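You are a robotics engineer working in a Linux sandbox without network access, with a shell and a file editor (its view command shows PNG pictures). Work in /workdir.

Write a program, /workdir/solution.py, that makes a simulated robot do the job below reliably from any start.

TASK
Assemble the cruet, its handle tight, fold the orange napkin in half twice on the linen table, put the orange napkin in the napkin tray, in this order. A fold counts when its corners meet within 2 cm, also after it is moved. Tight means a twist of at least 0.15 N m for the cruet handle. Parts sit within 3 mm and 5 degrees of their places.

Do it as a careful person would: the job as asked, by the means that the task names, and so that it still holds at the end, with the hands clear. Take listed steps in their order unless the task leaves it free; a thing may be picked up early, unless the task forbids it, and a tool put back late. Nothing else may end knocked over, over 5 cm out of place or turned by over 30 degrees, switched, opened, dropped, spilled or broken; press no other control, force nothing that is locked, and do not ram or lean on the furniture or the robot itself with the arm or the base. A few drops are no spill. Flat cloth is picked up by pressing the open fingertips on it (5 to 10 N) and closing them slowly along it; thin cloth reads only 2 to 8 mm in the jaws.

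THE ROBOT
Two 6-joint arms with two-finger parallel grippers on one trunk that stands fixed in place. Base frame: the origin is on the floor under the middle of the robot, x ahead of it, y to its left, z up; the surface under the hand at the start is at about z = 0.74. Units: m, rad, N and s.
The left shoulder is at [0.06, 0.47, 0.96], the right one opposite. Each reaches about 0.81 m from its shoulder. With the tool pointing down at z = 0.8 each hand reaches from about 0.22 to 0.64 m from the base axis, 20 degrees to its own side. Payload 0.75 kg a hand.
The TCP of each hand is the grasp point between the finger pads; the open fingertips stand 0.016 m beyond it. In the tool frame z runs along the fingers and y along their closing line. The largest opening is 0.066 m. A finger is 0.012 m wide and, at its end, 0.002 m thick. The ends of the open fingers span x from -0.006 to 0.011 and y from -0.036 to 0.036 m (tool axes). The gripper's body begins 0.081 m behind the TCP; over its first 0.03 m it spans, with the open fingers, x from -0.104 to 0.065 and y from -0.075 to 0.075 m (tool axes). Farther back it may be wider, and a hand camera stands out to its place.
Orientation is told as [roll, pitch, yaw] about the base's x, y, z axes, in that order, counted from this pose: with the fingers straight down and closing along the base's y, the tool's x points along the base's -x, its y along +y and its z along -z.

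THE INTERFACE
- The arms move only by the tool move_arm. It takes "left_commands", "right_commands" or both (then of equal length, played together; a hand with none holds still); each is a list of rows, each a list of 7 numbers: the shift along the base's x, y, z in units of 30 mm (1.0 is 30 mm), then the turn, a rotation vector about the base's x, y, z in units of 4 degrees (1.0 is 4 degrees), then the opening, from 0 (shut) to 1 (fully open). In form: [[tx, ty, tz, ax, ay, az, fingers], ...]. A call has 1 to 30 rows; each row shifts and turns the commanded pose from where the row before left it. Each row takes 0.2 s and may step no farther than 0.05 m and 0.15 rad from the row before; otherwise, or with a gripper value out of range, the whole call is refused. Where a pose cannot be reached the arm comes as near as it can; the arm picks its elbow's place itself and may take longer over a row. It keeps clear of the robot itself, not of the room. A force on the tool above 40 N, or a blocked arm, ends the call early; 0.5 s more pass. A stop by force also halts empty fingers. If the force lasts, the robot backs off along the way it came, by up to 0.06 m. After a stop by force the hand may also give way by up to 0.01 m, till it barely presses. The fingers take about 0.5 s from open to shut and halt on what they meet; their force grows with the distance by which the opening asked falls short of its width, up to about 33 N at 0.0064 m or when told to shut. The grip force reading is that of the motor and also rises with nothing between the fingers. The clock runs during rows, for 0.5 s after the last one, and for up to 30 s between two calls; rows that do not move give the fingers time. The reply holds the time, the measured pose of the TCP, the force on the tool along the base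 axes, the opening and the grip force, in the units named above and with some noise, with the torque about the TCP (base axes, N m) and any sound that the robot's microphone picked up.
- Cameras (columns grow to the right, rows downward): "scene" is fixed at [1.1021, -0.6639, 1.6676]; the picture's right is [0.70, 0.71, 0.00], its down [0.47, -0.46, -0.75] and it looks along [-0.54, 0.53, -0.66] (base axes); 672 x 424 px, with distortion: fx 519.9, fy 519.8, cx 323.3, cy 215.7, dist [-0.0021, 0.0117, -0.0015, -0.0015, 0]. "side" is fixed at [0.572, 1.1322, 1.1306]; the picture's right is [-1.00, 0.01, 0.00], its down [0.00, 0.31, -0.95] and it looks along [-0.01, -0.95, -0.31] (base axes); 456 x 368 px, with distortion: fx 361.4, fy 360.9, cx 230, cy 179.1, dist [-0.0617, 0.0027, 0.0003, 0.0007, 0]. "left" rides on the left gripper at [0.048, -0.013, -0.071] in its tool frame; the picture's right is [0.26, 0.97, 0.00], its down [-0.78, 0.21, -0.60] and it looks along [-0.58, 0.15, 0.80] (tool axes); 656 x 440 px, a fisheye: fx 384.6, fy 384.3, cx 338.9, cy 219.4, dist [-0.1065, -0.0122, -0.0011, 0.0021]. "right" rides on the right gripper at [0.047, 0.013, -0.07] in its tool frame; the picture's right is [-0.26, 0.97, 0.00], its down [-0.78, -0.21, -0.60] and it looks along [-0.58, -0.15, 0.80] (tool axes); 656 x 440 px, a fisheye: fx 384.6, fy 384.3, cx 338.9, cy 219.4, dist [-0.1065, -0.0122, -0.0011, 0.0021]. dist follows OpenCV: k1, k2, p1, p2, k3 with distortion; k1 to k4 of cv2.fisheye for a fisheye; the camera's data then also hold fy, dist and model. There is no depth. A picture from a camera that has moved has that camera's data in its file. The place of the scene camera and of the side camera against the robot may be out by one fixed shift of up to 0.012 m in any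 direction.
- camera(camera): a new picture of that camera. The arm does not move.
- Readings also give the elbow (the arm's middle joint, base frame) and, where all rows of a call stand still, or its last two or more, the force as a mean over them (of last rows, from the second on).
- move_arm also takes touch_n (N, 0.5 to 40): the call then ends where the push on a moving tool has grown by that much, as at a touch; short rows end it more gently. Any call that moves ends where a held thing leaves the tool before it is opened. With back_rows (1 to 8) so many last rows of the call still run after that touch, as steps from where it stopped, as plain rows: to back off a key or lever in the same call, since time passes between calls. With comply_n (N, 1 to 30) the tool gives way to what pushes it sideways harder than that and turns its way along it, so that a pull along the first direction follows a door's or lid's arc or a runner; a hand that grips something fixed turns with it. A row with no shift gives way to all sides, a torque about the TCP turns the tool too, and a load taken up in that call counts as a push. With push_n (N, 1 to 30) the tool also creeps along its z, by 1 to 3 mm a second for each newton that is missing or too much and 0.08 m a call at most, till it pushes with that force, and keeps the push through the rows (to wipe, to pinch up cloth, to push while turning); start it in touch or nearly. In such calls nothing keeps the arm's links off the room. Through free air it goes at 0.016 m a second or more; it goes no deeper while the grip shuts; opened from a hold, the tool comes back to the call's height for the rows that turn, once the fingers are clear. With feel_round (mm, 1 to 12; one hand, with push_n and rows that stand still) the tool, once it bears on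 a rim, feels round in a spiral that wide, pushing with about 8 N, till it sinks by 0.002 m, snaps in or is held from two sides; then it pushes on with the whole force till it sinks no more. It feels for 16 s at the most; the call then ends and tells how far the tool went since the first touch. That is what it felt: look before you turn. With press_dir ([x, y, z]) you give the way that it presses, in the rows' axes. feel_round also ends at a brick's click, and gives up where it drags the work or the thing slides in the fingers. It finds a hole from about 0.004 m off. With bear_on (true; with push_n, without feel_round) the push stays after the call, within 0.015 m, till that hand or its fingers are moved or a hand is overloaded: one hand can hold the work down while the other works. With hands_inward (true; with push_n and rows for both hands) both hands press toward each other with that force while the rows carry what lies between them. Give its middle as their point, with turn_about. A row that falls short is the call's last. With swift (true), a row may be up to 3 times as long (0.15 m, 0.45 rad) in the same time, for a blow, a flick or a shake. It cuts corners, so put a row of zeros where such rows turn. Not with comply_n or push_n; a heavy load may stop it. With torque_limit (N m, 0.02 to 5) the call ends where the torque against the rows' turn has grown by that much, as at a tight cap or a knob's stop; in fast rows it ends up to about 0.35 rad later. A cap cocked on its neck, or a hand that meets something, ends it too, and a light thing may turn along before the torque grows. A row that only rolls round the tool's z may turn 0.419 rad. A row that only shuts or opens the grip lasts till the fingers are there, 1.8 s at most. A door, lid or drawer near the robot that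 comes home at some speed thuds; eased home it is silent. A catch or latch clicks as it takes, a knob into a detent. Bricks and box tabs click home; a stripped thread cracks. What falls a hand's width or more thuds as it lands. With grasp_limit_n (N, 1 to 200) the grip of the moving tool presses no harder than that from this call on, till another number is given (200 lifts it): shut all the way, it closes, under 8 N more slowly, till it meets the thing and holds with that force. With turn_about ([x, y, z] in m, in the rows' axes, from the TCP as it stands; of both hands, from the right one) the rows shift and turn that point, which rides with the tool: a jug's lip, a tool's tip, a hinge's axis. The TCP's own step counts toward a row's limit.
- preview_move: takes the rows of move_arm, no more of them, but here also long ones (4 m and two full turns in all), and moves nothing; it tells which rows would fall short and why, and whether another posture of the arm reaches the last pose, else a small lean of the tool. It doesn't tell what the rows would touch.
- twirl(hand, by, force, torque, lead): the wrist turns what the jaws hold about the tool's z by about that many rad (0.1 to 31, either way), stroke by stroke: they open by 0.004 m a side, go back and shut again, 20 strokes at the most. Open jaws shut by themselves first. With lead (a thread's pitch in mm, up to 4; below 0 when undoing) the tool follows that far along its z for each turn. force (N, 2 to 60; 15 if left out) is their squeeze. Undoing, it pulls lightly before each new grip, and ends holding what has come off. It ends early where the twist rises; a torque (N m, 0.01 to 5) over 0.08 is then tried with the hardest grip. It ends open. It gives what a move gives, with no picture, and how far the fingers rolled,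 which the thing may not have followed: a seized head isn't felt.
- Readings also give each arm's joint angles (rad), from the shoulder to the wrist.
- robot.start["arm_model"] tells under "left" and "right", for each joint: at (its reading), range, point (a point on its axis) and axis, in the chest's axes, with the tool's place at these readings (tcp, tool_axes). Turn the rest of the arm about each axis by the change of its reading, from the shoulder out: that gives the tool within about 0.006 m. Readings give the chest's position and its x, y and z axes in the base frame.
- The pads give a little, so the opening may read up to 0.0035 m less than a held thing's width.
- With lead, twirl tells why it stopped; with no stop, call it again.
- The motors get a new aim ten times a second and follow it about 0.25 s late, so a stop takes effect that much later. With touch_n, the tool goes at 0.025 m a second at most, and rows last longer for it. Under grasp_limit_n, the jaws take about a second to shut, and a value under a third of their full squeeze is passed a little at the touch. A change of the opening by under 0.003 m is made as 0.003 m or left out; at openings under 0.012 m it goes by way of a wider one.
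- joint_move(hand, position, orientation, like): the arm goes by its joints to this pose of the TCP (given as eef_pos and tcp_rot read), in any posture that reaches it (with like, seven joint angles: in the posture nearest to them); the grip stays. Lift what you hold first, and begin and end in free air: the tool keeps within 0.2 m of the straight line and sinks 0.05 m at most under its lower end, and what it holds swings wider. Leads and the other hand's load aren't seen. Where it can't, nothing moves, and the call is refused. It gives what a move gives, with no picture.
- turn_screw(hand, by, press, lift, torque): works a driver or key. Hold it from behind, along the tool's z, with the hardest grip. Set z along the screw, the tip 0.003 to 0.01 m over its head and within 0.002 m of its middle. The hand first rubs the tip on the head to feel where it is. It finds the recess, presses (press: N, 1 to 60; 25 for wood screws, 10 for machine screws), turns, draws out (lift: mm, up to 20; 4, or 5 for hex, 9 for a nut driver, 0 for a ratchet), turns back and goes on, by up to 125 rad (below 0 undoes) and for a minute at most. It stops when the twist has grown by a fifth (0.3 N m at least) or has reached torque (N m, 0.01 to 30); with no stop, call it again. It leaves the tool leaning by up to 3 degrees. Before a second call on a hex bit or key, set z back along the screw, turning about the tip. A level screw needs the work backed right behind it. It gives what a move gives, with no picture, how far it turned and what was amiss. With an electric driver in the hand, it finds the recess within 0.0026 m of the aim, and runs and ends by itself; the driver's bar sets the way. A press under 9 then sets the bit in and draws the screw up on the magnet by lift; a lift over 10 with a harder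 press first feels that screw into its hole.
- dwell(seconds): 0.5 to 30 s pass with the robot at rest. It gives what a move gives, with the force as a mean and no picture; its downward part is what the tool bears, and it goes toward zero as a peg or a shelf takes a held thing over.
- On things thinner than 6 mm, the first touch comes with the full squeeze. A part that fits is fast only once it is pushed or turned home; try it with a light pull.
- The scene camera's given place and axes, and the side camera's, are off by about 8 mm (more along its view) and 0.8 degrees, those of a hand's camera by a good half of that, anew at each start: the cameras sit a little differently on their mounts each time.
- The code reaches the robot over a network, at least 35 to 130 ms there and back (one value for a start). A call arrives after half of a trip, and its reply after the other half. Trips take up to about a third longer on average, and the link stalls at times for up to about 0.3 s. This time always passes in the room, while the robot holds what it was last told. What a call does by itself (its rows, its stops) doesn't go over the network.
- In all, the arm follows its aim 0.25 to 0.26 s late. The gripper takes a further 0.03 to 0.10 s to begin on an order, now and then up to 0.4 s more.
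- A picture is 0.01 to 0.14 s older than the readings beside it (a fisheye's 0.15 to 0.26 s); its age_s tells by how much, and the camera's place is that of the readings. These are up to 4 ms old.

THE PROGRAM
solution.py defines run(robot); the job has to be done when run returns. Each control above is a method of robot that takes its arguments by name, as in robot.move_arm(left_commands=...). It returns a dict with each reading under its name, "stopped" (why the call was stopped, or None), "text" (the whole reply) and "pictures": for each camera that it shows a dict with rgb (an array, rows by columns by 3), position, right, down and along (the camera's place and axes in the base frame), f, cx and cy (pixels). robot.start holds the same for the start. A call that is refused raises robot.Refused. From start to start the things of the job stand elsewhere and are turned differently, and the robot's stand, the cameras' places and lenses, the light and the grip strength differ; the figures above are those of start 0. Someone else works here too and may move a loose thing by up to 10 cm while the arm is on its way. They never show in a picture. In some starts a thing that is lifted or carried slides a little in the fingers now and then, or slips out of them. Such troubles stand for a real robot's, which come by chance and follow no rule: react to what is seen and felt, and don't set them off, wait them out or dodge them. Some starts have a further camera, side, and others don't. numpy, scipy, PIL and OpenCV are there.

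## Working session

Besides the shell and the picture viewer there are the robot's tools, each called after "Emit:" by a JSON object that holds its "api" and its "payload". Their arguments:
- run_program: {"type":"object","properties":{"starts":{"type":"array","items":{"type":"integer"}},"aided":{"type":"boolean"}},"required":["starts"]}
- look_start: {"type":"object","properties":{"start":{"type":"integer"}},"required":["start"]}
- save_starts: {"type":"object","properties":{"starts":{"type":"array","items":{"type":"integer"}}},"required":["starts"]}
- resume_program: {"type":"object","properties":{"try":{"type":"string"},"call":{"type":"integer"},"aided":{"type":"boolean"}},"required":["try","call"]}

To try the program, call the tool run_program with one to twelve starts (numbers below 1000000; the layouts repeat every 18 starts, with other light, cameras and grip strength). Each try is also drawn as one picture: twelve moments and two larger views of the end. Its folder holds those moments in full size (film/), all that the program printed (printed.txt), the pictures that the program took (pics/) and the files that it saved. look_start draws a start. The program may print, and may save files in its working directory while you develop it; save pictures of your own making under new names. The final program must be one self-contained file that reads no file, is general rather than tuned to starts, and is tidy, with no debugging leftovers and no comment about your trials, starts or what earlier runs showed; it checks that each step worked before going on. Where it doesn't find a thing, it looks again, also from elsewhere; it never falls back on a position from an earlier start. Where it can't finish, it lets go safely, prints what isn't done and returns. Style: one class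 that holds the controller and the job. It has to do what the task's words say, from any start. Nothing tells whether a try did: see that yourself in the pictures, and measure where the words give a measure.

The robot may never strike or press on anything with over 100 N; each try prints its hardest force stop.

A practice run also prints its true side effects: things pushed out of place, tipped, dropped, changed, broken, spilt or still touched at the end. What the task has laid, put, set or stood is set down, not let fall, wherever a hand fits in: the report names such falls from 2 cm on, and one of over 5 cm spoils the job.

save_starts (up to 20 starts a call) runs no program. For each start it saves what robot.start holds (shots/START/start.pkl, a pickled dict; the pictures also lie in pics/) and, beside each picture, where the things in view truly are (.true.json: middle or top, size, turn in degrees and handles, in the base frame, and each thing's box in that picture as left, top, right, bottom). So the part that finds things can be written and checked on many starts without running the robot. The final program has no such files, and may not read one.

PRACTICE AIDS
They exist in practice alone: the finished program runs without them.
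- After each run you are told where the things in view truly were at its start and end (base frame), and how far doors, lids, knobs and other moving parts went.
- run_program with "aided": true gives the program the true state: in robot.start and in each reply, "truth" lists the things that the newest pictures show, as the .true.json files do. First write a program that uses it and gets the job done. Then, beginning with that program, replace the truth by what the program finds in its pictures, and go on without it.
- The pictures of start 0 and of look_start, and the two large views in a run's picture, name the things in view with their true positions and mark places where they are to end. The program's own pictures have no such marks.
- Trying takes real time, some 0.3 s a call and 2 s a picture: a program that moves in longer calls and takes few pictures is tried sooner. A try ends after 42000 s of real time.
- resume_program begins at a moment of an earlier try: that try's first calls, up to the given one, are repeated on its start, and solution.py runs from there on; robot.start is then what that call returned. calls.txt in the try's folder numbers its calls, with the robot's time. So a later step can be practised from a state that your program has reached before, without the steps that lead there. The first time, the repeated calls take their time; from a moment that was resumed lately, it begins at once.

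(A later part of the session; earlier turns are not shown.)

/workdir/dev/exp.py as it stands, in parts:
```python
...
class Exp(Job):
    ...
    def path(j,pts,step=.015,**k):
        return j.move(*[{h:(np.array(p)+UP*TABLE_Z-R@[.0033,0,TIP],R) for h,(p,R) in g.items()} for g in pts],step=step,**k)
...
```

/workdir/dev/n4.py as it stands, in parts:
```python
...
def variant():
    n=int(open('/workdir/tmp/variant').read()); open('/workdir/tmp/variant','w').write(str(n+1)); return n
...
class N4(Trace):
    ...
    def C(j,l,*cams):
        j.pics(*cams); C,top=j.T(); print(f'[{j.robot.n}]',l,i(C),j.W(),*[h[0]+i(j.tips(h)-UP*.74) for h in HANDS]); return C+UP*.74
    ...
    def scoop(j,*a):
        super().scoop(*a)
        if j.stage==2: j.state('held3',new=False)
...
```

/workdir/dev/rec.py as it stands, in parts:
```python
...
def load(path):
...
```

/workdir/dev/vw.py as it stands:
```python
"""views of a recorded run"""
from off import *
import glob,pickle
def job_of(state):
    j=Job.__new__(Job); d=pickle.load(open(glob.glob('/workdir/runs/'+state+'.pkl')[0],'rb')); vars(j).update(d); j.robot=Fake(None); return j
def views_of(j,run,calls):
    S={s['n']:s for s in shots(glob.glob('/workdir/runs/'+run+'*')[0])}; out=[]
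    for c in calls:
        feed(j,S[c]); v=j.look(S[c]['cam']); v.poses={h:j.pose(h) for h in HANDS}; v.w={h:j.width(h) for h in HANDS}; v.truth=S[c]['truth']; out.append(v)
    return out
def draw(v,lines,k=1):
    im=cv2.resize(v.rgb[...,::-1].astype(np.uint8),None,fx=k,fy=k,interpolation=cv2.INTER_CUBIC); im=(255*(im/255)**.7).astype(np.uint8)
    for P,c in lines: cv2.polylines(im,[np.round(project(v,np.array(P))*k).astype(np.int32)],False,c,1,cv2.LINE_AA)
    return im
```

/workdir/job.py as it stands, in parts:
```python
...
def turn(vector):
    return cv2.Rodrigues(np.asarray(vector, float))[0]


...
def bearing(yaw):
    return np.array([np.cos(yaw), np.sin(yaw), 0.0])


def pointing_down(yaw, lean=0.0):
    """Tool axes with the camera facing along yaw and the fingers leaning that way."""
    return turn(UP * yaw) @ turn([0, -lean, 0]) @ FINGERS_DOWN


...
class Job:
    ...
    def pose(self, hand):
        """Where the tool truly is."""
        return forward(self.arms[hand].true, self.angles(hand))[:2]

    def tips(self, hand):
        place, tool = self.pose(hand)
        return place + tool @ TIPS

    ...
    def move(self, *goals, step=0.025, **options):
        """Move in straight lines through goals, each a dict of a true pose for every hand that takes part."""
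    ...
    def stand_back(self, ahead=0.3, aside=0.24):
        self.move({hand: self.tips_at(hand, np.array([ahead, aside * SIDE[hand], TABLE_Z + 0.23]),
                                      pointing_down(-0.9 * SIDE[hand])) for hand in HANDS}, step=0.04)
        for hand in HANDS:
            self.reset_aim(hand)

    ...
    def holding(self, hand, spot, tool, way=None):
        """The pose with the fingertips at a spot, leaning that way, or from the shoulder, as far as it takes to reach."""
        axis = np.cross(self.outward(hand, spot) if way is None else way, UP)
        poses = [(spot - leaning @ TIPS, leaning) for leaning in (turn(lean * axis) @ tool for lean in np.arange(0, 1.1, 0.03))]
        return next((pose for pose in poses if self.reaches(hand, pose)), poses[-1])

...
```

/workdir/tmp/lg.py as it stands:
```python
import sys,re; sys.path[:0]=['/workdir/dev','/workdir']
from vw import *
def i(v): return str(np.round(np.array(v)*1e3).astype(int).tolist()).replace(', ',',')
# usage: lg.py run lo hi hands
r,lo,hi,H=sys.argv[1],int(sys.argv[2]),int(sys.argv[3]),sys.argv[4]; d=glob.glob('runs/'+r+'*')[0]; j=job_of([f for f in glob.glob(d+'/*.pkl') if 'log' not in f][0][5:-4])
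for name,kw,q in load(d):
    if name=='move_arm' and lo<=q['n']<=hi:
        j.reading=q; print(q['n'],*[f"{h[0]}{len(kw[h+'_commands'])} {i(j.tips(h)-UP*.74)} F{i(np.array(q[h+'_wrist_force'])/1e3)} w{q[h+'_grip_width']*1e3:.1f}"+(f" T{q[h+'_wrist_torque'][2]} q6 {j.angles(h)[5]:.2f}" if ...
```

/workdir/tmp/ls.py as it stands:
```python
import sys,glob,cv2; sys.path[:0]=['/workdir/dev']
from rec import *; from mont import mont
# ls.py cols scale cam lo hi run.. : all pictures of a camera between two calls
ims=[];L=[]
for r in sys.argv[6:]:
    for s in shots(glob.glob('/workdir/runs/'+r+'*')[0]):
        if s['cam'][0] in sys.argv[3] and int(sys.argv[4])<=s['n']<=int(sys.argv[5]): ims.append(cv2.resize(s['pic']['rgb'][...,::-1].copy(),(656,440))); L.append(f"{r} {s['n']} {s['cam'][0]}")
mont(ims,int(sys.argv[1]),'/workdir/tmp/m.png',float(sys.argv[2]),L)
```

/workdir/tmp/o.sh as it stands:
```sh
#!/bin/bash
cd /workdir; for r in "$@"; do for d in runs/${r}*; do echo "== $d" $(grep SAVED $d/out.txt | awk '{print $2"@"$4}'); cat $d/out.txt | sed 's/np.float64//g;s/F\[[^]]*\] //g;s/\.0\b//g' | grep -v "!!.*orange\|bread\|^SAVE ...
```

View /workdir/tmp/m.png

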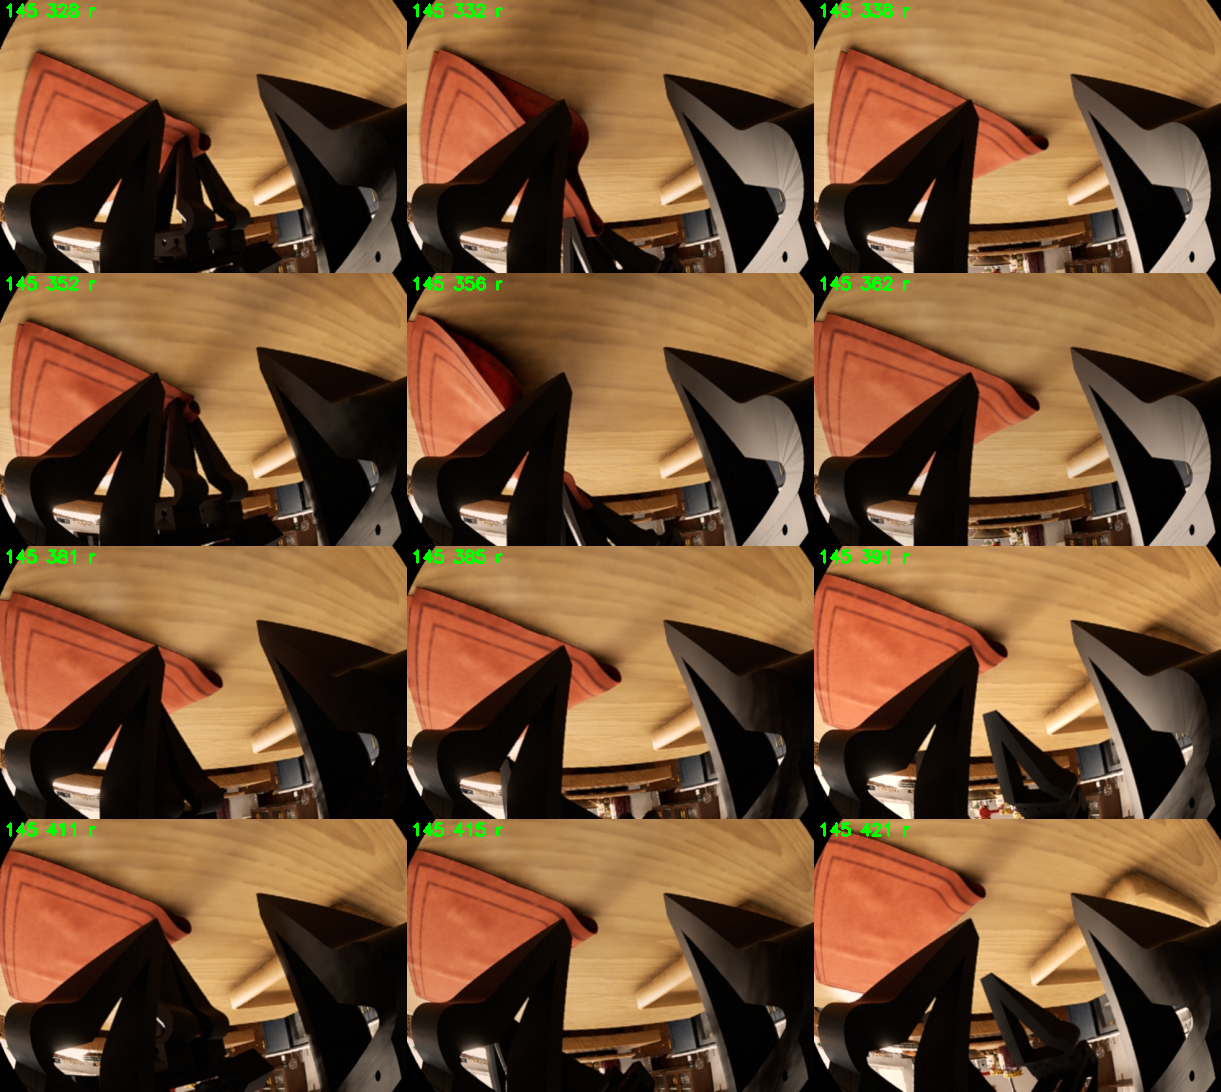

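```bash
cd /workdir; cat > tmp/sc.py <<'E'
import sys,re; sys.path[:0]=['/workdir/dev','/workdir']
from vw import *
# scoops: heights of inner/outer finger when pressed, and tilt after shut
for r in sys.argv[1:]:
  for d in sorted(glob.glob('runs/'+r+'*')):
    st=[f for f in glob.glob(d+'/*.pkl') if 'log' not in f]
    if not st: continue
    j=job_of(st[0][5:-4]); prev={}
    for name,kw,q in load(d):
        if name!='move_arm': continue
        for h in HANDS:
            c=kw.get(h+'_commands')
            if c and len(c)==14 and abs(c[0][6]-.062/.066)<1e-3 and c[-1][6]==0 and h=='left':
                j.reading=q; t1=j.tips(h); R1=j.pose(h)[1]; j.reading=prev; t0=j.tips(h); R0=j.pose(h)[1]
                y=R0[:,1]*np.sign(R0[:,1]@(t0-t1)); y1=R1[:,1]*np.sign(R1[:,1]@y)
                print(d[5:],q['n'],f"tilt {-y[2]:.3f}->{-y1[2]:.3f} zin {(t0-.031*y)[2]*1e3-740:.1f} zout {(t0+.031*y)[2]*1e3-740:.1f} zend {t1[2]*1e3-740:.1f} drift {((t1+.0*y-q[h+'_grip_width']/2*y)-(t0-.031*y))@y*1e3:.1f} Fz {prev[h+'_wrist_force'][2]} {q[h+'_wrist_force'][2]} w {q[h+'_grip_width']*1e3:.1f} g {q[h+'_grasp_force']}")
        prev=q
E
python3 tmp/sc.py 122 142 143
```

```text
122_start11 305 tilt 0.014->0.052 zin 1.9 zout 1.0 zend 1.8 drift -2.6 Fz 9.6 7.8 w 2.0 g 21.1
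122_start12 293 tilt 0.018->0.051 zin 2.5 zout 1.3 zend 5.4 drift -8.3 Fz 8.6 3.4 w 2.2 g 23.4
122_start16 311 tilt 0.016->0.050 zin 2.5 zout 1.5 zend 4.0 drift -0.5 Fz 8.2 4.8 w 3.2 g 32.9
122_start2 237 tilt 0.016->0.048 zin 2.3 zout 1.3 zend 2.1 drift 3.1 Fz 9.7 6.1 w 2.5 g 27.5
122_start4 315 tilt 0.009->0.044 zin 0.6 zout 0.1 zend 0.9 drift 2.3 Fz 11.1 0.7 w 2.8 g 12.2
142_start19 314 tilt 0.011->0.054 zin 2.8 zout 2.1 zend 2.6 drift -2.1 Fz 7.8 7.9 w 6.5 g 10.9
142_start21 331 tilt 0.013->0.052 zin 1.9 zout 1.1 zend 1.9 drift -1.7 Fz 7.2 6.4 w 4.6 g 2.4
142_start23 320 tilt 0.014->0.047 zin 2.2 zout 1.3 zend 1.7 drift 0.8 Fz 8.5 7.4 w 2.4 g 32.7
142_start27 360 tilt 0.015->0.048 zin 2.9 zout 2.0 zend 2.6 drift -4.1 Fz 5.7 6.0 w 7.8 g 24.2
142_start27 403 tilt 0.011->0.051 zin 2.3 zout 1.6 zend 2.1 drift -2.3 Fz 7.6 7.9 w 7.8 g 5.2
142_start27 449 tilt 0.017->0.053 zin 2.3 zout 1.2 zend 2.3 drift -2.2 Fz 8.4 6.0 w 2.6 g 33.4
142_start27 492 tilt 0.013->0.053 zin 2.1 zout 1.3 zend 2.1 drift -2.8 Fz 5.6 6.5 w 2.6 g 32.9
142_start30 329 tilt 0.010->0.052 zin 1.3 zout 0.6 zend 1.4 drift -3.6 Fz 5.9 6.1 w 5.6 g 8.4
142_start34 328 tilt 0.014->0.047 zin 1.4 zout 0.5 zend 1.5 drift 1.1 Fz 8.5 7.6 w 2.3 g 33.3
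143_start18 340 tilt 0.013->0.055 zin 3.9 zout 3.0 zend 3.4 drift -2.2 Fz 8.3 7.4 w 8.1 g 26.9
143_start20 419 tilt 0.015->0.052 zin 2.2 zout 1.2 zend 2.2 drift 0.8 Fz 7.2 6.5 w 2.4 g 32.8
143_start22 345 tilt 0.014->0.054 zin 1.3 zout 0.4 zend 1.0 drift -0.2 Fz 8.1 6.4 w 2.5 g 26.3
143_start27 334 tilt 0.015->0.048 zin 3.0 zout 2.1 zend 2.8 drift -2.4 Fz 8.4 7.9 w 8.1 g 22.1
143_start30 331 tilt 0.011->0.053 zin 1.9 zout 1.2 zend 1.8 drift -4.8 Fz 7.3 4.8 w 8.4 g 30.4
```

```bash
cd /workdir && echo 0 > tmp/variant
cat > solution.py <<'E'
import sys; sys.path[:0]=['/workdir/dev']
from n4 import *
def run(robot):
    j=N4(robot,'143_start30/fold1'); j.stage=1; j.check_unmoved=lambda h:0
    j.stand_back()
    fold=Record(origin=np.array([.4196,.1185,CLOTH_Z]),yaw=-.56); j.frame=fold
    j.move({'right':j.holding('right',off(fold,-.06,-.125,.03),pointing_down(.3,.45)),'left':j.holding('left',off(fold,0,0,.07),pointing_down(fold.yaw))},step=.035)
    slope,depth=[(.02,.048),(.05,.048),(-.015,.048)][variant()]
    try: j.scoop('left',off(fold,.017,-depth),fold.yaw,slope)
    except Missed as e: print(e)
    j.C('shut','right','left')
    top = off(fold, 0.023, -0.07, 0.06)
    j.move({"left": j.holding("left", top, turn(-0.55 * bearing(fold.yaw)) @ pointing_down(fold.yaw))}, step=0.015)
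    j.C('up','right')
E
```

```text
(no output)
```

Emit:
{"api": "resume_program", "payload": {"try": "143_start30", "call": 309, "aided": true}}

```text
start 30: the program ran to its end; ended at 537 s after 17 calls; force stops 0; side effects: dinner napkin is still touched; picture: runs/146_start30/film.png
truly, at the start (base frame, m): salt pot middle [0.355, -0.272, 0.775], turned -90.0 degrees; pepper pot middle [0.355, -0.342, 0.775], turned -90.0 degrees; oregano pot middle [0.433, -0.45, 0.775], turned -90.0 degrees; mustard pot middle [0.352, -0.418, 0.775], turned -90.0 degrees; cruet column middle [0.5, -0.45, 0.771], turned -90.0 degrees; cruet handle middle [0.55, -0.42, 0.764], turned -90.0 degrees; orange napkin middle [0.491, -0.001, 0.741], its own corners [[0.323, 0.186, 0.741], [0.307, -0.169, 0.741], [0.658, -0.184, 0.741], [0.674, 0.162, 0.741]], 98% lying open; linen table top [0.545, -0.02, 0.74], turned -90.0 degrees; napkin tray top [0.445, 0.32, 0.745], turned -90.0 degrees; cruet tray middle [0.445, -0.36, 0.746], turned -90.0 degrees; cruet stand middle [0.489, -0.324, 0.783], turned -90.0 degrees
truly, at the end (base frame, m): salt pot middle [0.519, -0.358, 0.787], turned -153.0 degrees; pepper pot middle [0.524, -0.292, 0.787], turned -119.0 degrees; oregano pot middle [0.458, -0.287, 0.787], turned -105.0 degrees; mustard pot middle [0.453, -0.354, 0.787], turned -66.0 degrees; cruet column middle [0.488, -0.323, 0.783], turned -102.0 degrees; cruet handle middle [0.488, -0.323, 0.831], turned -64.0 degrees; orange napkin middle [0.517, -0.057, 0.749], its own corners [[0.324, -0.034, 0.741], [0.629, -0.213, 0.742], [0.63, -0.216, 0.741], [0.325, -0.041, 0.741]], 46% lying open; linen table top [0.545, -0.02, 0.74],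 turned -90.0 degrees; napkin tray top [0.445, 0.32, 0.745], turned -90.0 degrees; napkin tray middle [0.445, 0.32, 0.755], turned -90.0 degrees; cruet stand middle [0.488, -0.323, 0.783], turned -94.0 degrees; cruet tray middle [0.445, -0.36, 0.746], turned -90.0 degrees
```

Emit:
{"api": "resume_program", "payload": {"try": "143_start30", "call": 309, "aided": true}}

```text
start 30: the program ran to its end; ended at 535 s after 16 calls; force stops 0; side effects: dinner napkin is still touched; picture: runs/147_start30/film.png
truly, at the start (base frame, m): salt pot middle [0.355, -0.272, 0.775], turned -90.0 degrees; pepper pot middle [0.355, -0.342, 0.775], turned -90.0 degrees; oregano pot middle [0.433, -0.45, 0.775], turned -90.0 degrees; mustard pot middle [0.352, -0.418, 0.775], turned -90.0 degrees; cruet column middle [0.5, -0.45, 0.771], turned -90.0 degrees; cruet handle middle [0.55, -0.42, 0.764], turned -90.0 degrees; orange napkin middle [0.491, -0.001, 0.741], its own corners [[0.323, 0.186, 0.741], [0.307, -0.169, 0.741], [0.658, -0.184, 0.741], [0.674, 0.162, 0.741]], 98% lying open; linen table top [0.545, -0.02, 0.74], turned -90.0 degrees; napkin tray top [0.445, 0.32, 0.745], turned -90.0 degrees; cruet tray middle [0.445, -0.36, 0.746], turned -90.0 degrees; cruet stand middle [0.489, -0.324, 0.783], turned -90.0 degrees
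truly, at the end (base frame, m): salt pot middle [0.519, -0.358, 0.787], turned -153.0 degrees; pepper pot middle [0.524, -0.292, 0.787], turned -119.0 degrees; oregano pot middle [0.458, -0.287, 0.787], turned -105.0 degrees; mustard pot middle [0.453, -0.354, 0.787], turned -66.0 degrees; cruet column middle [0.488, -0.323, 0.783], turned -102.0 degrees; cruet handle middle [0.488, -0.323, 0.831], turned -64.0 degrees; orange napkin middle [0.517, -0.062, 0.75], its own corners [[0.32, -0.049, 0.741], [0.632, -0.216, 0.742], [0.634, -0.217, 0.741], [0.324, -0.05, 0.741]], 46% lying open; linen table top [0.545, -0.02, 0.74], turned -90.0 degrees; napkin tray top [0.445, 0.32, 0.745], turned -90.0 degrees; napkin tray middle [0.445, 0.32, 0.755], turned -90.0 degrees; cruet stand middle [0.488, -0.323, 0.783], turned -94.0 degrees; cruet tray middle [0.445, -0.36, 0.746], turned -90.0 degrees
```

Emit:
{"api": "resume_program", "payload": {"try": "143_start30", "call": 309, "aided": true}}

```text
start 30: the program ran to its end; ended at 535 s after 16 calls; force stops 0; side effects: dinner napkin is still touched; picture: runs/148_start30/film.png
truly, at the start (base frame, m): salt pot middle [0.355, -0.272, 0.775], turned -90.0 degrees; pepper pot middle [0.355, -0.342, 0.775], turned -90.0 degrees; oregano pot middle [0.433, -0.45, 0.775], turned -90.0 degrees; mustard pot middle [0.352, -0.418, 0.775], turned -90.0 degrees; cruet column middle [0.5, -0.45, 0.771], turned -90.0 degrees; cruet handle middle [0.55, -0.42, 0.764], turned -90.0 degrees; orange napkin middle [0.491, -0.001, 0.741], its own corners [[0.323, 0.186, 0.741], [0.307, -0.169, 0.741], [0.658, -0.184, 0.741], [0.674, 0.162, 0.741]], 98% lying open; linen table top [0.545, -0.02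, 0.74], turned -90.0 degrees; napkin tray top [0.445, 0.32, 0.745], turned -90.0 degrees; cruet tray middle [0.445, -0.36, 0.746], turned -90.0 degrees; cruet stand middle [0.489, -0.324, 0.783], turned -90.0 degrees
truly, at the end (base frame, m): salt pot middle [0.519, -0.358, 0.787], turned -153.0 degrees; pepper pot middle [0.524, -0.292, 0.787], turned -119.0 degrees; oregano pot middle [0.458, -0.287, 0.787], turned -105.0 degrees; mustard pot middle [0.453, -0.354, 0.787], turned -66.0 degrees; cruet column middle [0.488, -0.323, 0.783], turned -102.0 degrees; cruet handle middle [0.488, -0.323, 0.831], turned -64.0 degrees; orange napkin middle [0.519, -0.058, 0.752], its own corners [[0.325, -0.034, 0.742], [0.628, -0.215, 0.742], [0.629, -0.217, 0.741], [0.328, -0.032, 0.741]], 46% lying open; linen table top [0.545, -0.02, 0.74], turned -90.0 degrees; napkin tray top [0.445, 0.32, 0.745], turned -90.0 degrees; napkin tray middle [0.445, 0.32, 0.755], turned -90.0 degrees; cruet stand middle [0.488, -0.323, 0.783], turned -94.0 degrees; cruet tray middle [0.445, -0.36, 0.746], turned -90.0 degrees
```

```bash
cd /workdir && SKIP='fit\|unmoved\|shut w' tmp/o.sh 146 147 148 | sed 's/ r\[.*//' | head -20; python3 tmp/ls.py 3 0.62 r 312 430 146 147 148
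```

```text
== runs/146_start30
[323] shut [[326,-35,2],[627,-214,2],[628,-217,1],[328,-33,1]] w[82,404] l[407,69,2]
[326] up [[324,-34,1],[629,-213,2],[630,-216,1],[325,-41,1]] w[82,404] l[402,46,64]
== runs/147_start30
[322] shut [[325,-47,2],[629,-217,2],[631,-218,1],[328,-46,1]] w[36,404] l[408,68,2]
[325] up [[320,-49,1],[632,-216,2],[634,-217,1],[324,-50,1]] w[36,404] l[402,48,63]
== runs/148_start30
[322] shut [[328,-31,2],[626,-216,2],[627,-218,1],[331,-28,1]] w[24,404] l[408,69,2]
[325] up [[325,-34,2],[628,-215,2],[629,-217,1],[328,-32,1]] w[24,404] l[402,48,62]
```

View /workdir/tmp/m.png

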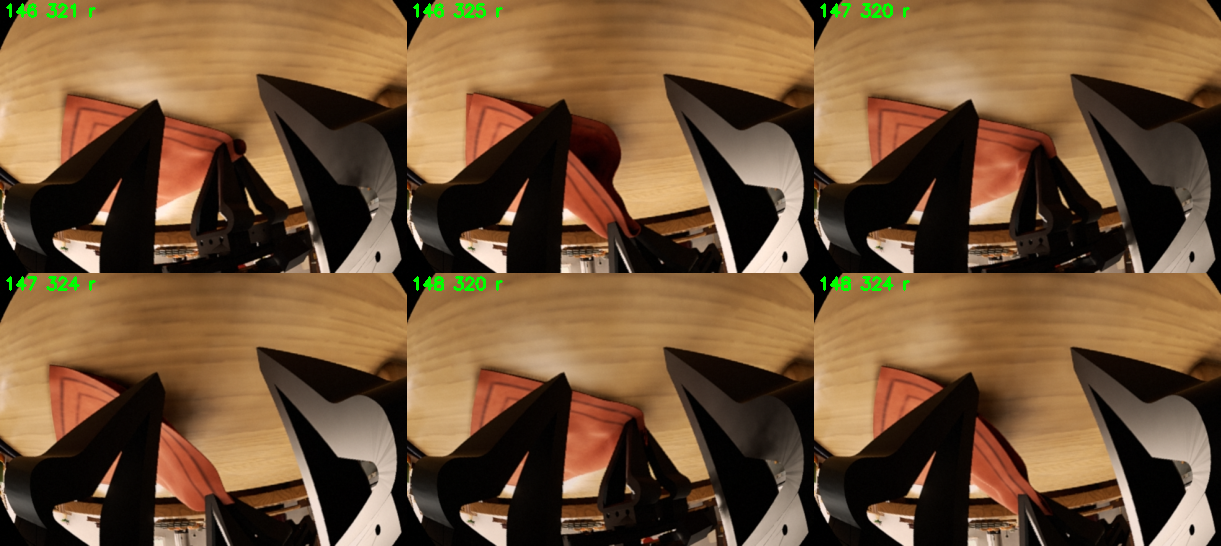

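```bash
cd /workdir && echo 0 > tmp/variant
sed -i 's/\[(.02,.048),(.05,.048),(-.015,.048)\]/[(-.035,.048),(-.06,.048)]/' solution.py
```

```text
(no output)
```

Emit:
{"api": "resume_program", "payload": {"try": "143_start30", "call": 309, "aided": true}}

```text
start 30: the program ran to its end; ended at 537 s after 17 calls; force stops 0; side effects: dinner napkin is still touched; picture: runs/149_start30/film.png
truly, at the start (base frame, m): salt pot middle [0.355, -0.272, 0.775], turned -90.0 degrees; pepper pot middle [0.355, -0.342, 0.775], turned -90.0 degrees; oregano pot middle [0.433, -0.45, 0.775], turned -90.0 degrees; mustard pot middle [0.352, -0.418, 0.775], turned -90.0 degrees; cruet column middle [0.5, -0.45, 0.771], turned -90.0 degrees; cruet handle middle [0.55, -0.42, 0.764], turned -90.0 degrees; orange napkin middle [0.491, -0.001, 0.741], its own corners [[0.323, 0.186, 0.741], [0.307, -0.169, 0.741], [0.658, -0.184, 0.741], [0.674, 0.162, 0.741]], 98% lying open; linen table top [0.545, -0.02, 0.74], turned -90.0 degrees; napkin tray top [0.445, 0.32, 0.745], turned -90.0 degrees; cruet tray middle [0.445, -0.36, 0.746], turned -90.0 degrees; cruet stand middle [0.489, -0.324, 0.783], turned -90.0 degrees
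truly, at the end (base frame, m): salt pot middle [0.519, -0.358, 0.787], turned -153.0 degrees; pepper pot middle [0.524, -0.292, 0.787], turned -119.0 degrees; oregano pot middle [0.458, -0.287, 0.787], turned -105.0 degrees; mustard pot middle [0.453, -0.354, 0.787], turned -66.0 degrees; cruet column middle [0.488, -0.323, 0.783], turned -102.0 degrees; cruet handle middle [0.488, -0.323, 0.831], turned -64.0 degrees; orange napkin middle [0.517, -0.057, 0.75], its own corners [[0.321, -0.037, 0.741], [0.629, -0.214, 0.742], [0.63, -0.216, 0.741], [0.324, -0.039, 0.741]], 46% lying open; linen table top [0.545, -0.02, 0.74], turned -90.0 degrees; napkin tray top [0.445, 0.32, 0.745], turned -90.0 degrees; napkin tray middle [0.445, 0.32, 0.755], turned -90.0 degrees; cruet stand middle [0.488, -0.323, 0.783], turned -94.0 degrees; cruet tray middle [0.445, -0.36, 0.746], turned -90.0 degrees
```

Emit:
{"api": "resume_program", "payload": {"try": "143_start30", "call": 309, "aided": true}}

```text
start 30: the program ran to its end; ended at 537 s after 17 calls; force stops 0; side effects: dinner napkin is still touched; picture: runs/150_start30/film.png
truly, at the start (base frame, m): salt pot middle [0.355, -0.272, 0.775], turned -90.0 degrees; pepper pot middle [0.355, -0.342, 0.775], turned -90.0 degrees; oregano pot middle [0.433, -0.45, 0.775], turned -90.0 degrees; mustard pot middle [0.352, -0.418, 0.775], turned -90.0 degrees; cruet column middle [0.5, -0.45, 0.771], turned -90.0 degrees; cruet handle middle [0.55, -0.42, 0.764], turned -90.0 degrees; orange napkin middle [0.491, -0.001, 0.741], its own corners [[0.323, 0.186, 0.741], [0.307, -0.169, 0.741], [0.658, -0.184, 0.741], [0.674, 0.162, 0.741]], 98% lying open; linen table top [0.545, -0.02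, 0.74], turned -90.0 degrees; napkin tray top [0.445, 0.32, 0.745], turned -90.0 degrees; cruet tray middle [0.445, -0.36, 0.746], turned -90.0 degrees; cruet stand middle [0.489, -0.324, 0.783], turned -90.0 degrees
truly, at the end (base frame, m): salt pot middle [0.519, -0.358, 0.787], turned -153.0 degrees; pepper pot middle [0.524, -0.292, 0.787], turned -119.0 degrees; oregano pot middle [0.458, -0.287, 0.787], turned -105.0 degrees; mustard pot middle [0.453, -0.354, 0.787], turned -66.0 degrees; cruet column middle [0.488, -0.323, 0.783], turned -102.0 degrees; cruet handle middle [0.488, -0.323, 0.831], turned -64.0 degrees; orange napkin middle [0.517, -0.057, 0.751], its own corners [[0.323, -0.035, 0.742], [0.629, -0.213, 0.742], [0.631, -0.215, 0.741], [0.326, -0.034, 0.741]], 46% lying open; linen table top [0.545, -0.02, 0.74], turned -90.0 degrees; napkin tray top [0.445, 0.32, 0.745], turned -90.0 degrees; napkin tray middle [0.445, 0.32, 0.755], turned -90.0 degrees; cruet stand middle [0.488, -0.323, 0.783], turned -94.0 degrees; cruet tray middle [0.445, -0.36, 0.746], turned -90.0 degrees
```

```bash
cd /workdir && SKIP='fit\|unmoved\|shut w' tmp/o.sh 149 150 | sed 's/ r\[.*//' | head -20; python3 tmp/sc.py 146 147 148 149 150; python3 tmp/ls.py 4 0.5 r 312 430 149 150; sed -n '/def twist/,/def assemble_cruet/p' src/50_cruet.py; grep -A14 "SAVED tighten" runs/143_start20/out.txt | cut -c1-220
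```

```text
== runs/149_start30
[323] shut [[326,-34,1],[627,-216,2],[628,-218,1],[329,-33,1]] w[88,404] l[407,70,2]
[326] up [[321,-37,1],[629,-214,2],[630,-216,1],[324,-39,1]] w[28,404] l[401,49,62]
== runs/150_start30
[323] shut [[326,-32,1],[627,-215,2],[628,-217,1],[328,-32,1]] w[72,404] l[408,69,2]
[326] up [[323,-35,1],[629,-213,2],[631,-215,1],[326,-34,1]] w[76,404] l[401,49,60]
    def twist(self):
        return self.reading["right_wrist_torque"][2]

    def tighten(self):
        """Screw the handle down stroke by stroke, bearing on it so that the stand doesn't turn along."""
        handle, home, idle, tight = PARTS["handle"], self.seat("handle"), [], False
        for _ in range(10):
            self.roll("right", -STROKE / 2 - self.angles("right")[5], 0.145)
            idle.append(abs(self.twist()))
            self.sight_stand(self.look("right"))
            back = at_height(home - self.seat("handle"), 0)
            place = self.seat("handle") + back * min(0.15, 0.002 / max(norm(back), 0.001))
            pose = place + UP * (handle.grip_z + TIP + 0.003), pointing_down(heading(-self.pose("right")[1][:, 0]))
            self.carry(pose, pose[0][2])
            self.settle("right", pose, np.zeros(3))
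            self.set_opening(["right"], 0, rows=4)
            self.lower("right", 0.003)
            if self.holds("handle") and self.roll("right", STROKE, 0.1, torque_limit=0.15):
                self.rise("right", -0.003)
                twists = []
                while len(twists) < 7 and not tight:
                    self.roll("right", 0.035, 0.02)
                    twists.append(self.twist() - np.mean(idle))
                    tight = len(twists) > 2 and np.mean(twists[-3:]) > TIGHT
                    if twists[-1] < TIGHT:
                        self.lower("right", 0.0015)
            self.relax("right")
            self.set_opening(["right"], 2 * handle.radius + 0.012, rows=4)
            if tight:
                break
        self.rise("right", 0.05)
        if not tight:
            raise Unfinished("the handle does not get tight")

    def assemble_cruet(self):
SAVED tighten192 call 192
[193-193] twist -> -0.120 
[207-207] twist -> -0.180 
  !! [223] oregano pot (456.0 -291.0 790.0) -> (457.0 -303.0 787.0) -165.0 tilt 0
  !! [223] mustard pot (456.0 -358.0 792.0) -> (459.0 -369.0 787.0) -57.0 tilt 0
[225-225] twist -> -0.170 
  !! [236] cruet column (489.0 -324.0 784.0) -> (492.0 -336.0 783.0) -95.0 tilt 0
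  !! [239] cruet handle (491.0 -325.0 839.0) -> (492.0 -335.0 832.0) -7.0 tilt 0
  !! [240] salt pot (522.0 -358.0 791.0) -> (521.0 -371.0 789.0) -144.0 tilt 2
  !! [240] pepper pot (522.0 -291.0 789.0) -> (518.0 -306.0 788.0) -113.0 tilt 2
  !! [240] cruet stand (489.0 -324.0 783.0) -> (486.0 -340.0 786.0) -88.0 tilt 2
[243-243] twist -> -0.110 
  !! [255] oregano pot (457.0 -303.0 787.0) -> (454.0 -315.0 791.0) -165.0 tilt 2
  !! [255] mustard pot (459.0 -369.0 787.0) -> (458.0 -381.0 792.0) -55.0 tilt 2
[258-258] twist -> -0.140 
```

View /workdir/tmp/m.png

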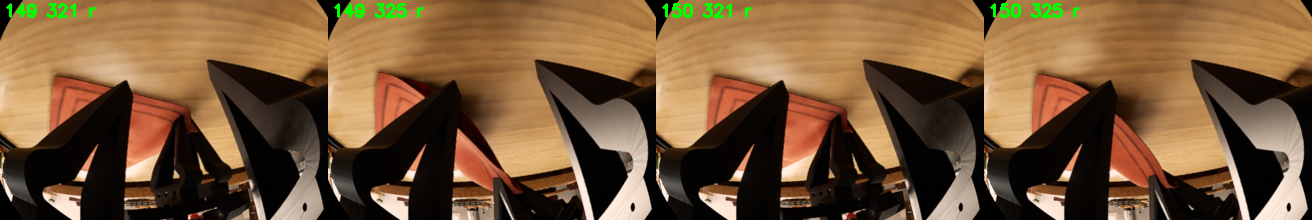

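```bash
cd /workdir; sed -n '/SAVED tighten/,/SAVED cruet/p' runs/143_start20/out.txt | grep -v "pot\|column" | tail -22 | cut -c1-200; python3 tmp/lg.py 143_start20 192 290 rT | awk '{print $1,$2,$3,$4,$5,$6,$8,$9,$10,$11,$12,$13}' | grep -v " r6 "; for d in runs/14[23]_*; do grep "\] tighten" $d/out.txt | sed 's/.*(\[\([^]]*\)\], \([-0-9.]*\))\].*/\1 \2/' | tr '\n' ';'; done
```

```text
SAVED tighten192 call 192
[193-193] twist -> -0.120 
[207-207] twist -> -0.180 
[225-225] twist -> -0.170 
  !! [239] cruet handle (491.0 -325.0 839.0) -> (492.0 -335.0 832.0) -7.0 tilt 0
  !! [240] cruet stand (489.0 -324.0 783.0) -> (486.0 -340.0 786.0) -88.0 tilt 2
[243-243] twist -> -0.110 
[258-258] twist -> -0.140 
  !! [270] cruet handle (492.0 -335.0 832.0) -> (486.0 -349.0 834.0) -122.0 tilt 2
[273-273] twist -> -0.180 
  ** [283] stopped in row 3 (right hand): the torque grew by the amount asked; the commanded pose is now the measured one
[285-285] twist -> 0.460 
[286-286] twist -> 0.440 
[287-287] twist -> 0.380 
[192-291] tighten -> None (0, 'true(0.0 0.0 0.0) tilt0', [([0.49, -0.35, 0.831], -137.0), ([0.49, -0.35, 0.783], -172.0)])
SAVED cruet call 293
193 r16 [503,-319,155] F[-8,-2,-2] w38.4 T-0.12 -2.22     
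195 r7 [496,-326,87] F[0,0,4] w38.4 T0.05 -2.24     
200 r4 [495,-325,80] F[1,0,4] w22.4 T0.06 -2.23     
201 r3 [496,-325,80] F[5,3,12] w22.4 T0.04 -2.23     
202 r30 [490,-320,80] F[-5,-1,6] w22.4 T0.07 0.73     
203 r15 [495,-318,79] F[-2,0,5] w22.4 T0.16 2.19     
204 r1 [491,-320,84] F[-12,-4,-7] w22.4 T-0.02 2.20     
205 r4 [494,-321,86] F[-3,-2,-2] w37.2 T0.08 2.20     
206 r30 [497,-322,88] F[-8,-2,0] w37.2 T-0.13 -2.08     
207 r1 [498,-322,89] F[-5,-1,-1] w37.2 T-0.18 -2.22     
209 r4 [503,-330,87] F[-1,0,3] w37.2 T-0.02 -2.25     
218 r4 [499,-330,81] F[-1,0,3] w23.2 T0.05 -2.25     
219 r3 [499,-331,81] F[-4,-1,9] w23.2 T0.06 -2.25     
220 r30 [495,-327,80] F[-5,-1,9] w23.2 T0.13 0.71     
221 r15 [498,-326,80] F[-2,-1,7] w23.2 T0.2 2.18     
222 r1 [496,-328,84] F[-12,-4,-5] w23.2 T0.05 2.18     
223 r4 [499,-328,87] F[-5,-1,-3] w37.2 T-0.05 2.18     
224 r30 [500,-331,88] F[-5,-1,-1] w37.2 T-0.09 -2.07     
225 r1 [500,-331,90] F[-7,-2,-1] w37.2 T-0.17 -2.21     
227 r4 [500,-333,90] F[12,4,-4] w37.2 T-0.06 -2.24     
236 r4 [495,-334,79] F[0,1,3] w22.4 T0.07 -2.23     
237 r3 [495,-334,79] F[-5,-1,6] w22.4 T0.08 -2.23     
238 r30 [493,-332,78] F[-7,-3,4] w22.4 T0.06 0.73     
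239 r15 [495,-331,78] F[1,0,6] w22.4 T0.16 2.19     
240 r1 [490,-335,81] F[-10,-4,-7] w22.4 T0.05 2.20     
241 r4 [493,-334,84] F[-4,-1,-4] w36.8 T0.04 2.20     
242 r30 [496,-336,86] F[-8,-2,-1] w36.8 T-0.16 -2.08     
243 r1 [497,-336,87] F[-8,-2,-2] w36.8 T-0.11 -2.22     
245 r4 [500,-342,89] F[12,4,-3] w36.8 T-0.1 -2.26     
251 r4 [496,-340,80] F[0,2,4] w23.2 T0.09 -2.25     
252 r3 [496,-340,80] F[0,1,8] w23.2 T0.0 -2.25     
253 r30 [493,-339,79] F[-3,0,6] w23.2 T0.05 0.72     
254 r15 [495,-338,79] F[-4,-2,7] w23.2 T0.19 2.19     
255 r1 [492,-341,82] F[-13,-4,-6] w23.2 T0.08 2.19     
256 r4 [495,-341,84] F[-4,-1,-3] w37.2 T-0.01 2.19     
257 r30 [496,-343,88] F[-8,-2,-2] w37.2 T-0.18 -2.07     
258 r1 [496,-342,88] F[-7,-1,-1] w37.2 T-0.14 -2.22     
260 r4 [497,-346,90] F[11,4,-4] w37.2 T-0.02 -2.24     
266 r4 [494,-344,81] F[-1,0,2] w24.0 T-0.01 -2.24     
267 r3 [495,-344,81] F[6,4,8] w24.0 T-0.05 -2.24     
268 r30 [491,-342,80] F[-6,-3,4] w23.6 T0.3 0.73     
269 r15 [492,-341,80] F[-9,-3,7] w23.6 T0.67 2.17     
270 r1 [488,-344,82] F[-6,-2,-8] w23.6 T-0.05 2.18     
271 r4 [489,-344,86] F[-4,-1,-3] w36.8 T-0.12 2.17     
272 r30 [492,-346,87] F[-5,-1,-3] w36.8 T-0.07 -2.08     
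273 r1 [493,-345,91] F[-6,0,-1] w36.8 T-0.18 -2.22     
275 r4 [492,-349,91] F[10,3,-3] w36.8 T-0.14 -2.25     
281 r4 [490,-348,80] F[4,2,4] w23.6 T0.2 -2.25     
282 r3 [490,-348,80] F[1,1,7] w23.6 T0.11 -2.25     
283 r30 [492,-348,81] F[3,2,2] w23.6 T-0.49 -2.04 row 3 (right hand): the
284 r2 [492,-348,81] F[-1,2,2] w23.6 T-0.26 -2.04     
285 r2 [492,-348,81] F[1,0,2] w23.6 T0.46 -2.03     
286 r2 [492,-348,81] F[1,0,2] w23.6 T0.44 -2.00     
287 r2 [493,-349,81] F[7,1,1] w23.6 T0.38 -1.96     
288 r2 [493,-349,81] F[7,1,5] w23.6 T0.3 -1.96     
289 r1 [493,-349,81] F[3,1,-7] w23.6 T-0.29 -1.96     
290 r4 [493,-350,82] F[1,0,-6] w36.8 T-0.14 -1.96     
0.49, -0.321, 0.783 -92.0;0.488, -0.321, 0.783 -92.0;0.484, -0.321, 0.783 -95.0;0.483, -0.32, 0.783 -95.0;0.483, -0.347, 0.783 -91.0;0.491, -0.323, 0.783 -90.0;0.49, -0.32, 0.783 -92.0;0.49, -0.35, 0.783 -172.0;0.489, -0.322, 0.783 -91.0;0.489, -0.328, 0.783 -93.0;0.542, -0.329, 0.783 -94.0;0.488, -0.323, 0.783 -94.0;
```

```bash
cd /workdir && cat src/50_cruet.py | sed '/def twist/,/def assemble_cruet/{/def assemble_cruet/!d}'
```

```text
    # ---- Assembling the cruet ----

    def carry(self, pose, height):
        """Take the right hand up to a height, across and down to a pose."""
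        tcp, tool = self.pose("right")
        return self.move({"right": (at_height(tcp, max(height, tcp[2])), tool)},
                         {"right": (at_height(pose[0], max(height, pose[0][2])), pose[1])}, {"right": pose})

    def rise(self, hand, height, step=0.015):
        tcp, tool = self.pose(hand)
        return self.move({hand: (tcp + UP * height, tool)}, step=step)

    def holds(self, name):
        return abs(self.width("right") + 0.0015 - 2 * PARTS[name].radius) < 0.0035

    def held_pose(self):
        tcp, tool = self.pose("right")
        return tcp + tool @ self.held[0], tool @ self.held[1]

    def clear_yaw(self, name, foot):
        """The yaw at which open fingers round a part keep farthest from all else."""
        tall = [solid for solid in self.solids(name) if solid[5] > foot[2] + PARTS[name].grip_z - 0.004]

        def room(yaw):
            spots = foot + np.outer([-0.05, -0.036, 0.036, 0.05], bearing(yaw + np.pi / 2))
            gaps = [norm(spots[:, :2] - (x, y)).min() - outer for x, y, _, outer, _, _ in tall]
            return min(gaps + [0.022]) - 0.002 * abs(yaw - 0.3)

        return max(np.radians(np.arange(-75, 110, 5)), key=room)

    def take_stock(self, wanted):
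        """Look over the cruet tray from one side after another for the wanted parts; returns those not seen."""
        fits = {name: NO_MATCH for name in PARTS if name not in self.seated}
        former = {name: self.places.pop(name) for name in fits if name in self.places}
        for yaw, back in ((0.0, 0.12), (0.0, 0.21), (-1.4, 0.1), (1.4, 0.13), (0.0, 0.0), (0.8, -0.03), (-0.9, -0.03)):
            self.carry(viewpoint(self.stand[0], 0.27, yaw, back), CLEAR_Z + 0.06)
            view = self.look("right")
            self.sight_stand(view)
            for name in [name for name in fits if name not in self.places]:
                fits[name] = max(fits[name], self.best_match(view, name), key=lambda fit: fit.merit)
                if fits[name].merit >= SURE:
                    self.places[name] = fits[name].place
            if all(name in self.places for name in wanted):
                break
        self.places = {**former, **self.places, **{name: fit.place for name, fit in fits.items() if fit.merit > LIKELY}}
        return [name for name in wanted if fits[name].merit <= LIKELY]

    def hover_over(self, name):
        """Bring the open fingers over a part, following it if it was moved; returns whether they are over it."""
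        part = PARTS[name]
        self.arms["right"].opening = min(OPENING, 2 * part.radius + 0.022)
        for _ in range(4):
            foot = self.places[name]
            height = max(CLEAR_Z, foot[2] + part.height + 0.013) + TIP
            self.carry((at_height(foot, height), pointing_down(self.clear_yaw(name, foot))), height + 0.01)
            if not self.sight_part(self.look("right"), name):
                self.take_stock([name])
            elif norm(self.places[name] - foot) < 0.006:
                return True
        return False

    def pick(self, name):
        """Grip a standing part; returns whether it is in the fingers."""
        if not self.hover_over(name):
            return False
        foot, axes = self.places[name], pointing_down(heading(-self.pose("right")[1][:, 0]))
        if self.move({"right": (foot + UP * (PARTS[name].grip_z + TIP), axes)}, step=0.006, touch_n=12):
            return False
        leaning = name in self.handled and norm(foot - self.seat(name)) < PARTS[name].radius + 0.01
        if not (self.sight_part(self.look("right"), name) and norm(self.places[name] - foot) < 0.005):
            if not leaning:
                return False
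            self.places[name] = foot
        tcp, tool = self.pose("right")
        self.held = (self.places[name] - tcp) @ tool * [1, 0, 1], turn([0, np.arctan2(*tool[2, [0, 2]]), 0])
        self.set_opening(["right"], 0, rows=4)
        self.handled.add(name)
        return self.holds(name)

    def holding_at(self, name, foot):
        """The tool pose that holds the part upright with its foot at a place."""
        axes = pointing_down(self.clear_yaw(name, at_height(foot, min(foot[2], self.seat(name)[2]))))
        axes = turn(np.cross(axes @ self.held[1][:, 2], UP)) @ axes
        return foot - axes @ self.held[0], axes

    def wiggle(self, hand, radius):
        """Lead the fingertips round in a small spiral by the wrist, whose joints stick least."""
        arm = self.arms[hand]
        aim = inverse(arm.read, arm.aim, self.angles(hand)) - arm.senses * FRICTION * [0, 0, 0, 1, 1, 0]
        spiral = [(radius * t / 0.27 + 0.003) * np.array([0, 0, 0, np.cos(14 * t), np.sin(14 * t), 0])
                  for t in np.linspace(0.2, 1, 16)]
        self.send({hand: [forward(arm.read, aim + offset)[:2] for offset in spiral + [0, 0]]})

    def sink_to(self, z):
        """Lower the held part's foot to a height, wiggling it if it catches; returns whether it got there."""
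        self.lower("right", self.held_pose()[0][2] - z)
        if self.held_pose()[0][2] > z + 0.002:
            self.wiggle("right", 0.0025)
        return self.held_pose()[0][2] < z + 0.002

    def is_down(self, name, level):
        """Whether the held part has reached a level, and not merely slid or swung in the fingers."""
        axis = self.held[1][:, 2]
        self.sight_held(self.look("right"), name)
        return self.held_pose()[0][2] < level + 0.004 and norm(self.held[1][:, 2] - axis) < 0.1

    def insert(self, name):
        """Carry the held part to the stand and lower it into its seat; returns whether it is down."""
        mouth = RING_Z if name in POTS else ROD_Z
        bottom = THREAD_Z if name == "handle" else PARTS[name].seat[2]
        height = CLEAR_Z + 0.008
        for _ in range(10):
            seat = self.seat(name)
            pose = self.holding_at(name, at_height(seat, height))
            self.carry(pose, pose[0][2])
            view = self.look("right")
            if not self.holds(name) or not self.sight_held(view, name):
                return False
            if not self.sight_stand(view):
                self.rise("right", 0.08)
                self.places.pop(name)
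                self.note_stand(self.find_stand(STANDING))
            level = self.stand[0][2] + mouth
            if norm(self.seat(name) - seat) > 0.006:
                height = CLEAR_Z + 0.008
            elif height > level + 0.014:
                height = level + 0.011
            else:
                self.settle("right", self.holding_at(name, at_height(self.seat(name), level + 0.004)), self.held[0])
                if self.holds(name) and self.sink_to(level - 0.007):
                    level = self.stand[0][2] + bottom
                    self.lower("right", self.held_pose()[0][2] - level + 0.002, step=0.004, touch_n=14)
                    if self.is_down(name, level):
                        return True
        return False

    def put_back(self, name, foot):
        """Stand the held part where it was taken from."""
        self.carry(self.holding_at(name, foot + 0.015 * UP), CLEAR_Z + self.held[0][2])
        self.lower("right", 0.02, touch_n=6)

    def release(self, name):
        if self.holds(name):
            self.places[name] = self.held_pose()[0]
        self.relax("right")
        self.set_opening(["right"], 2 * PARTS[name].radius + 0.014, rows=4)
        self.rise("right", max(CLEAR_Z + TIP - self.pose("right")[0][2], 0.045))

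    def sits(self, name):
        """Look whether a part stands upright in its seat."""
        view = self.look("right")
        if not (self.sight_stand(view) and self.sight_part(view, name)) and self.take_stock([name]):
            raise Unfinished(f"the {name} is not to be seen standing")
        return norm((self.places[name] - self.seat(name)) * [1, 1, 0.4]) < 0.0028

    def fit_part(self, name):
        for _ in range(6):
            lifted = self.pick(name)
            origin = self.places[name]
            try:
                lifted = lifted and not self.insert(name)
            finally:
                if lifted and self.holds(name):
                    self.put_back(name, origin)
                self.release(name)
            if self.sits(name):
                self.seated.add(name)
                return
        raise Unfinished(f"the {name} is not in its place on the stand")

    def assemble_cruet(self):
        self.note_stand(self.find_stand(STANDING))
        missing = self.take_stock(PARTS)
        if missing:
            raise Unfinished("not to be seen: " + ", ".join(missing))
        for name in ("column", "pepper", "salt", "oregano", "mustard", "handle"):
            self.fit_part(name)
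        self.tighten()
        self.note_stand(self.find_stand(STANDING))
```

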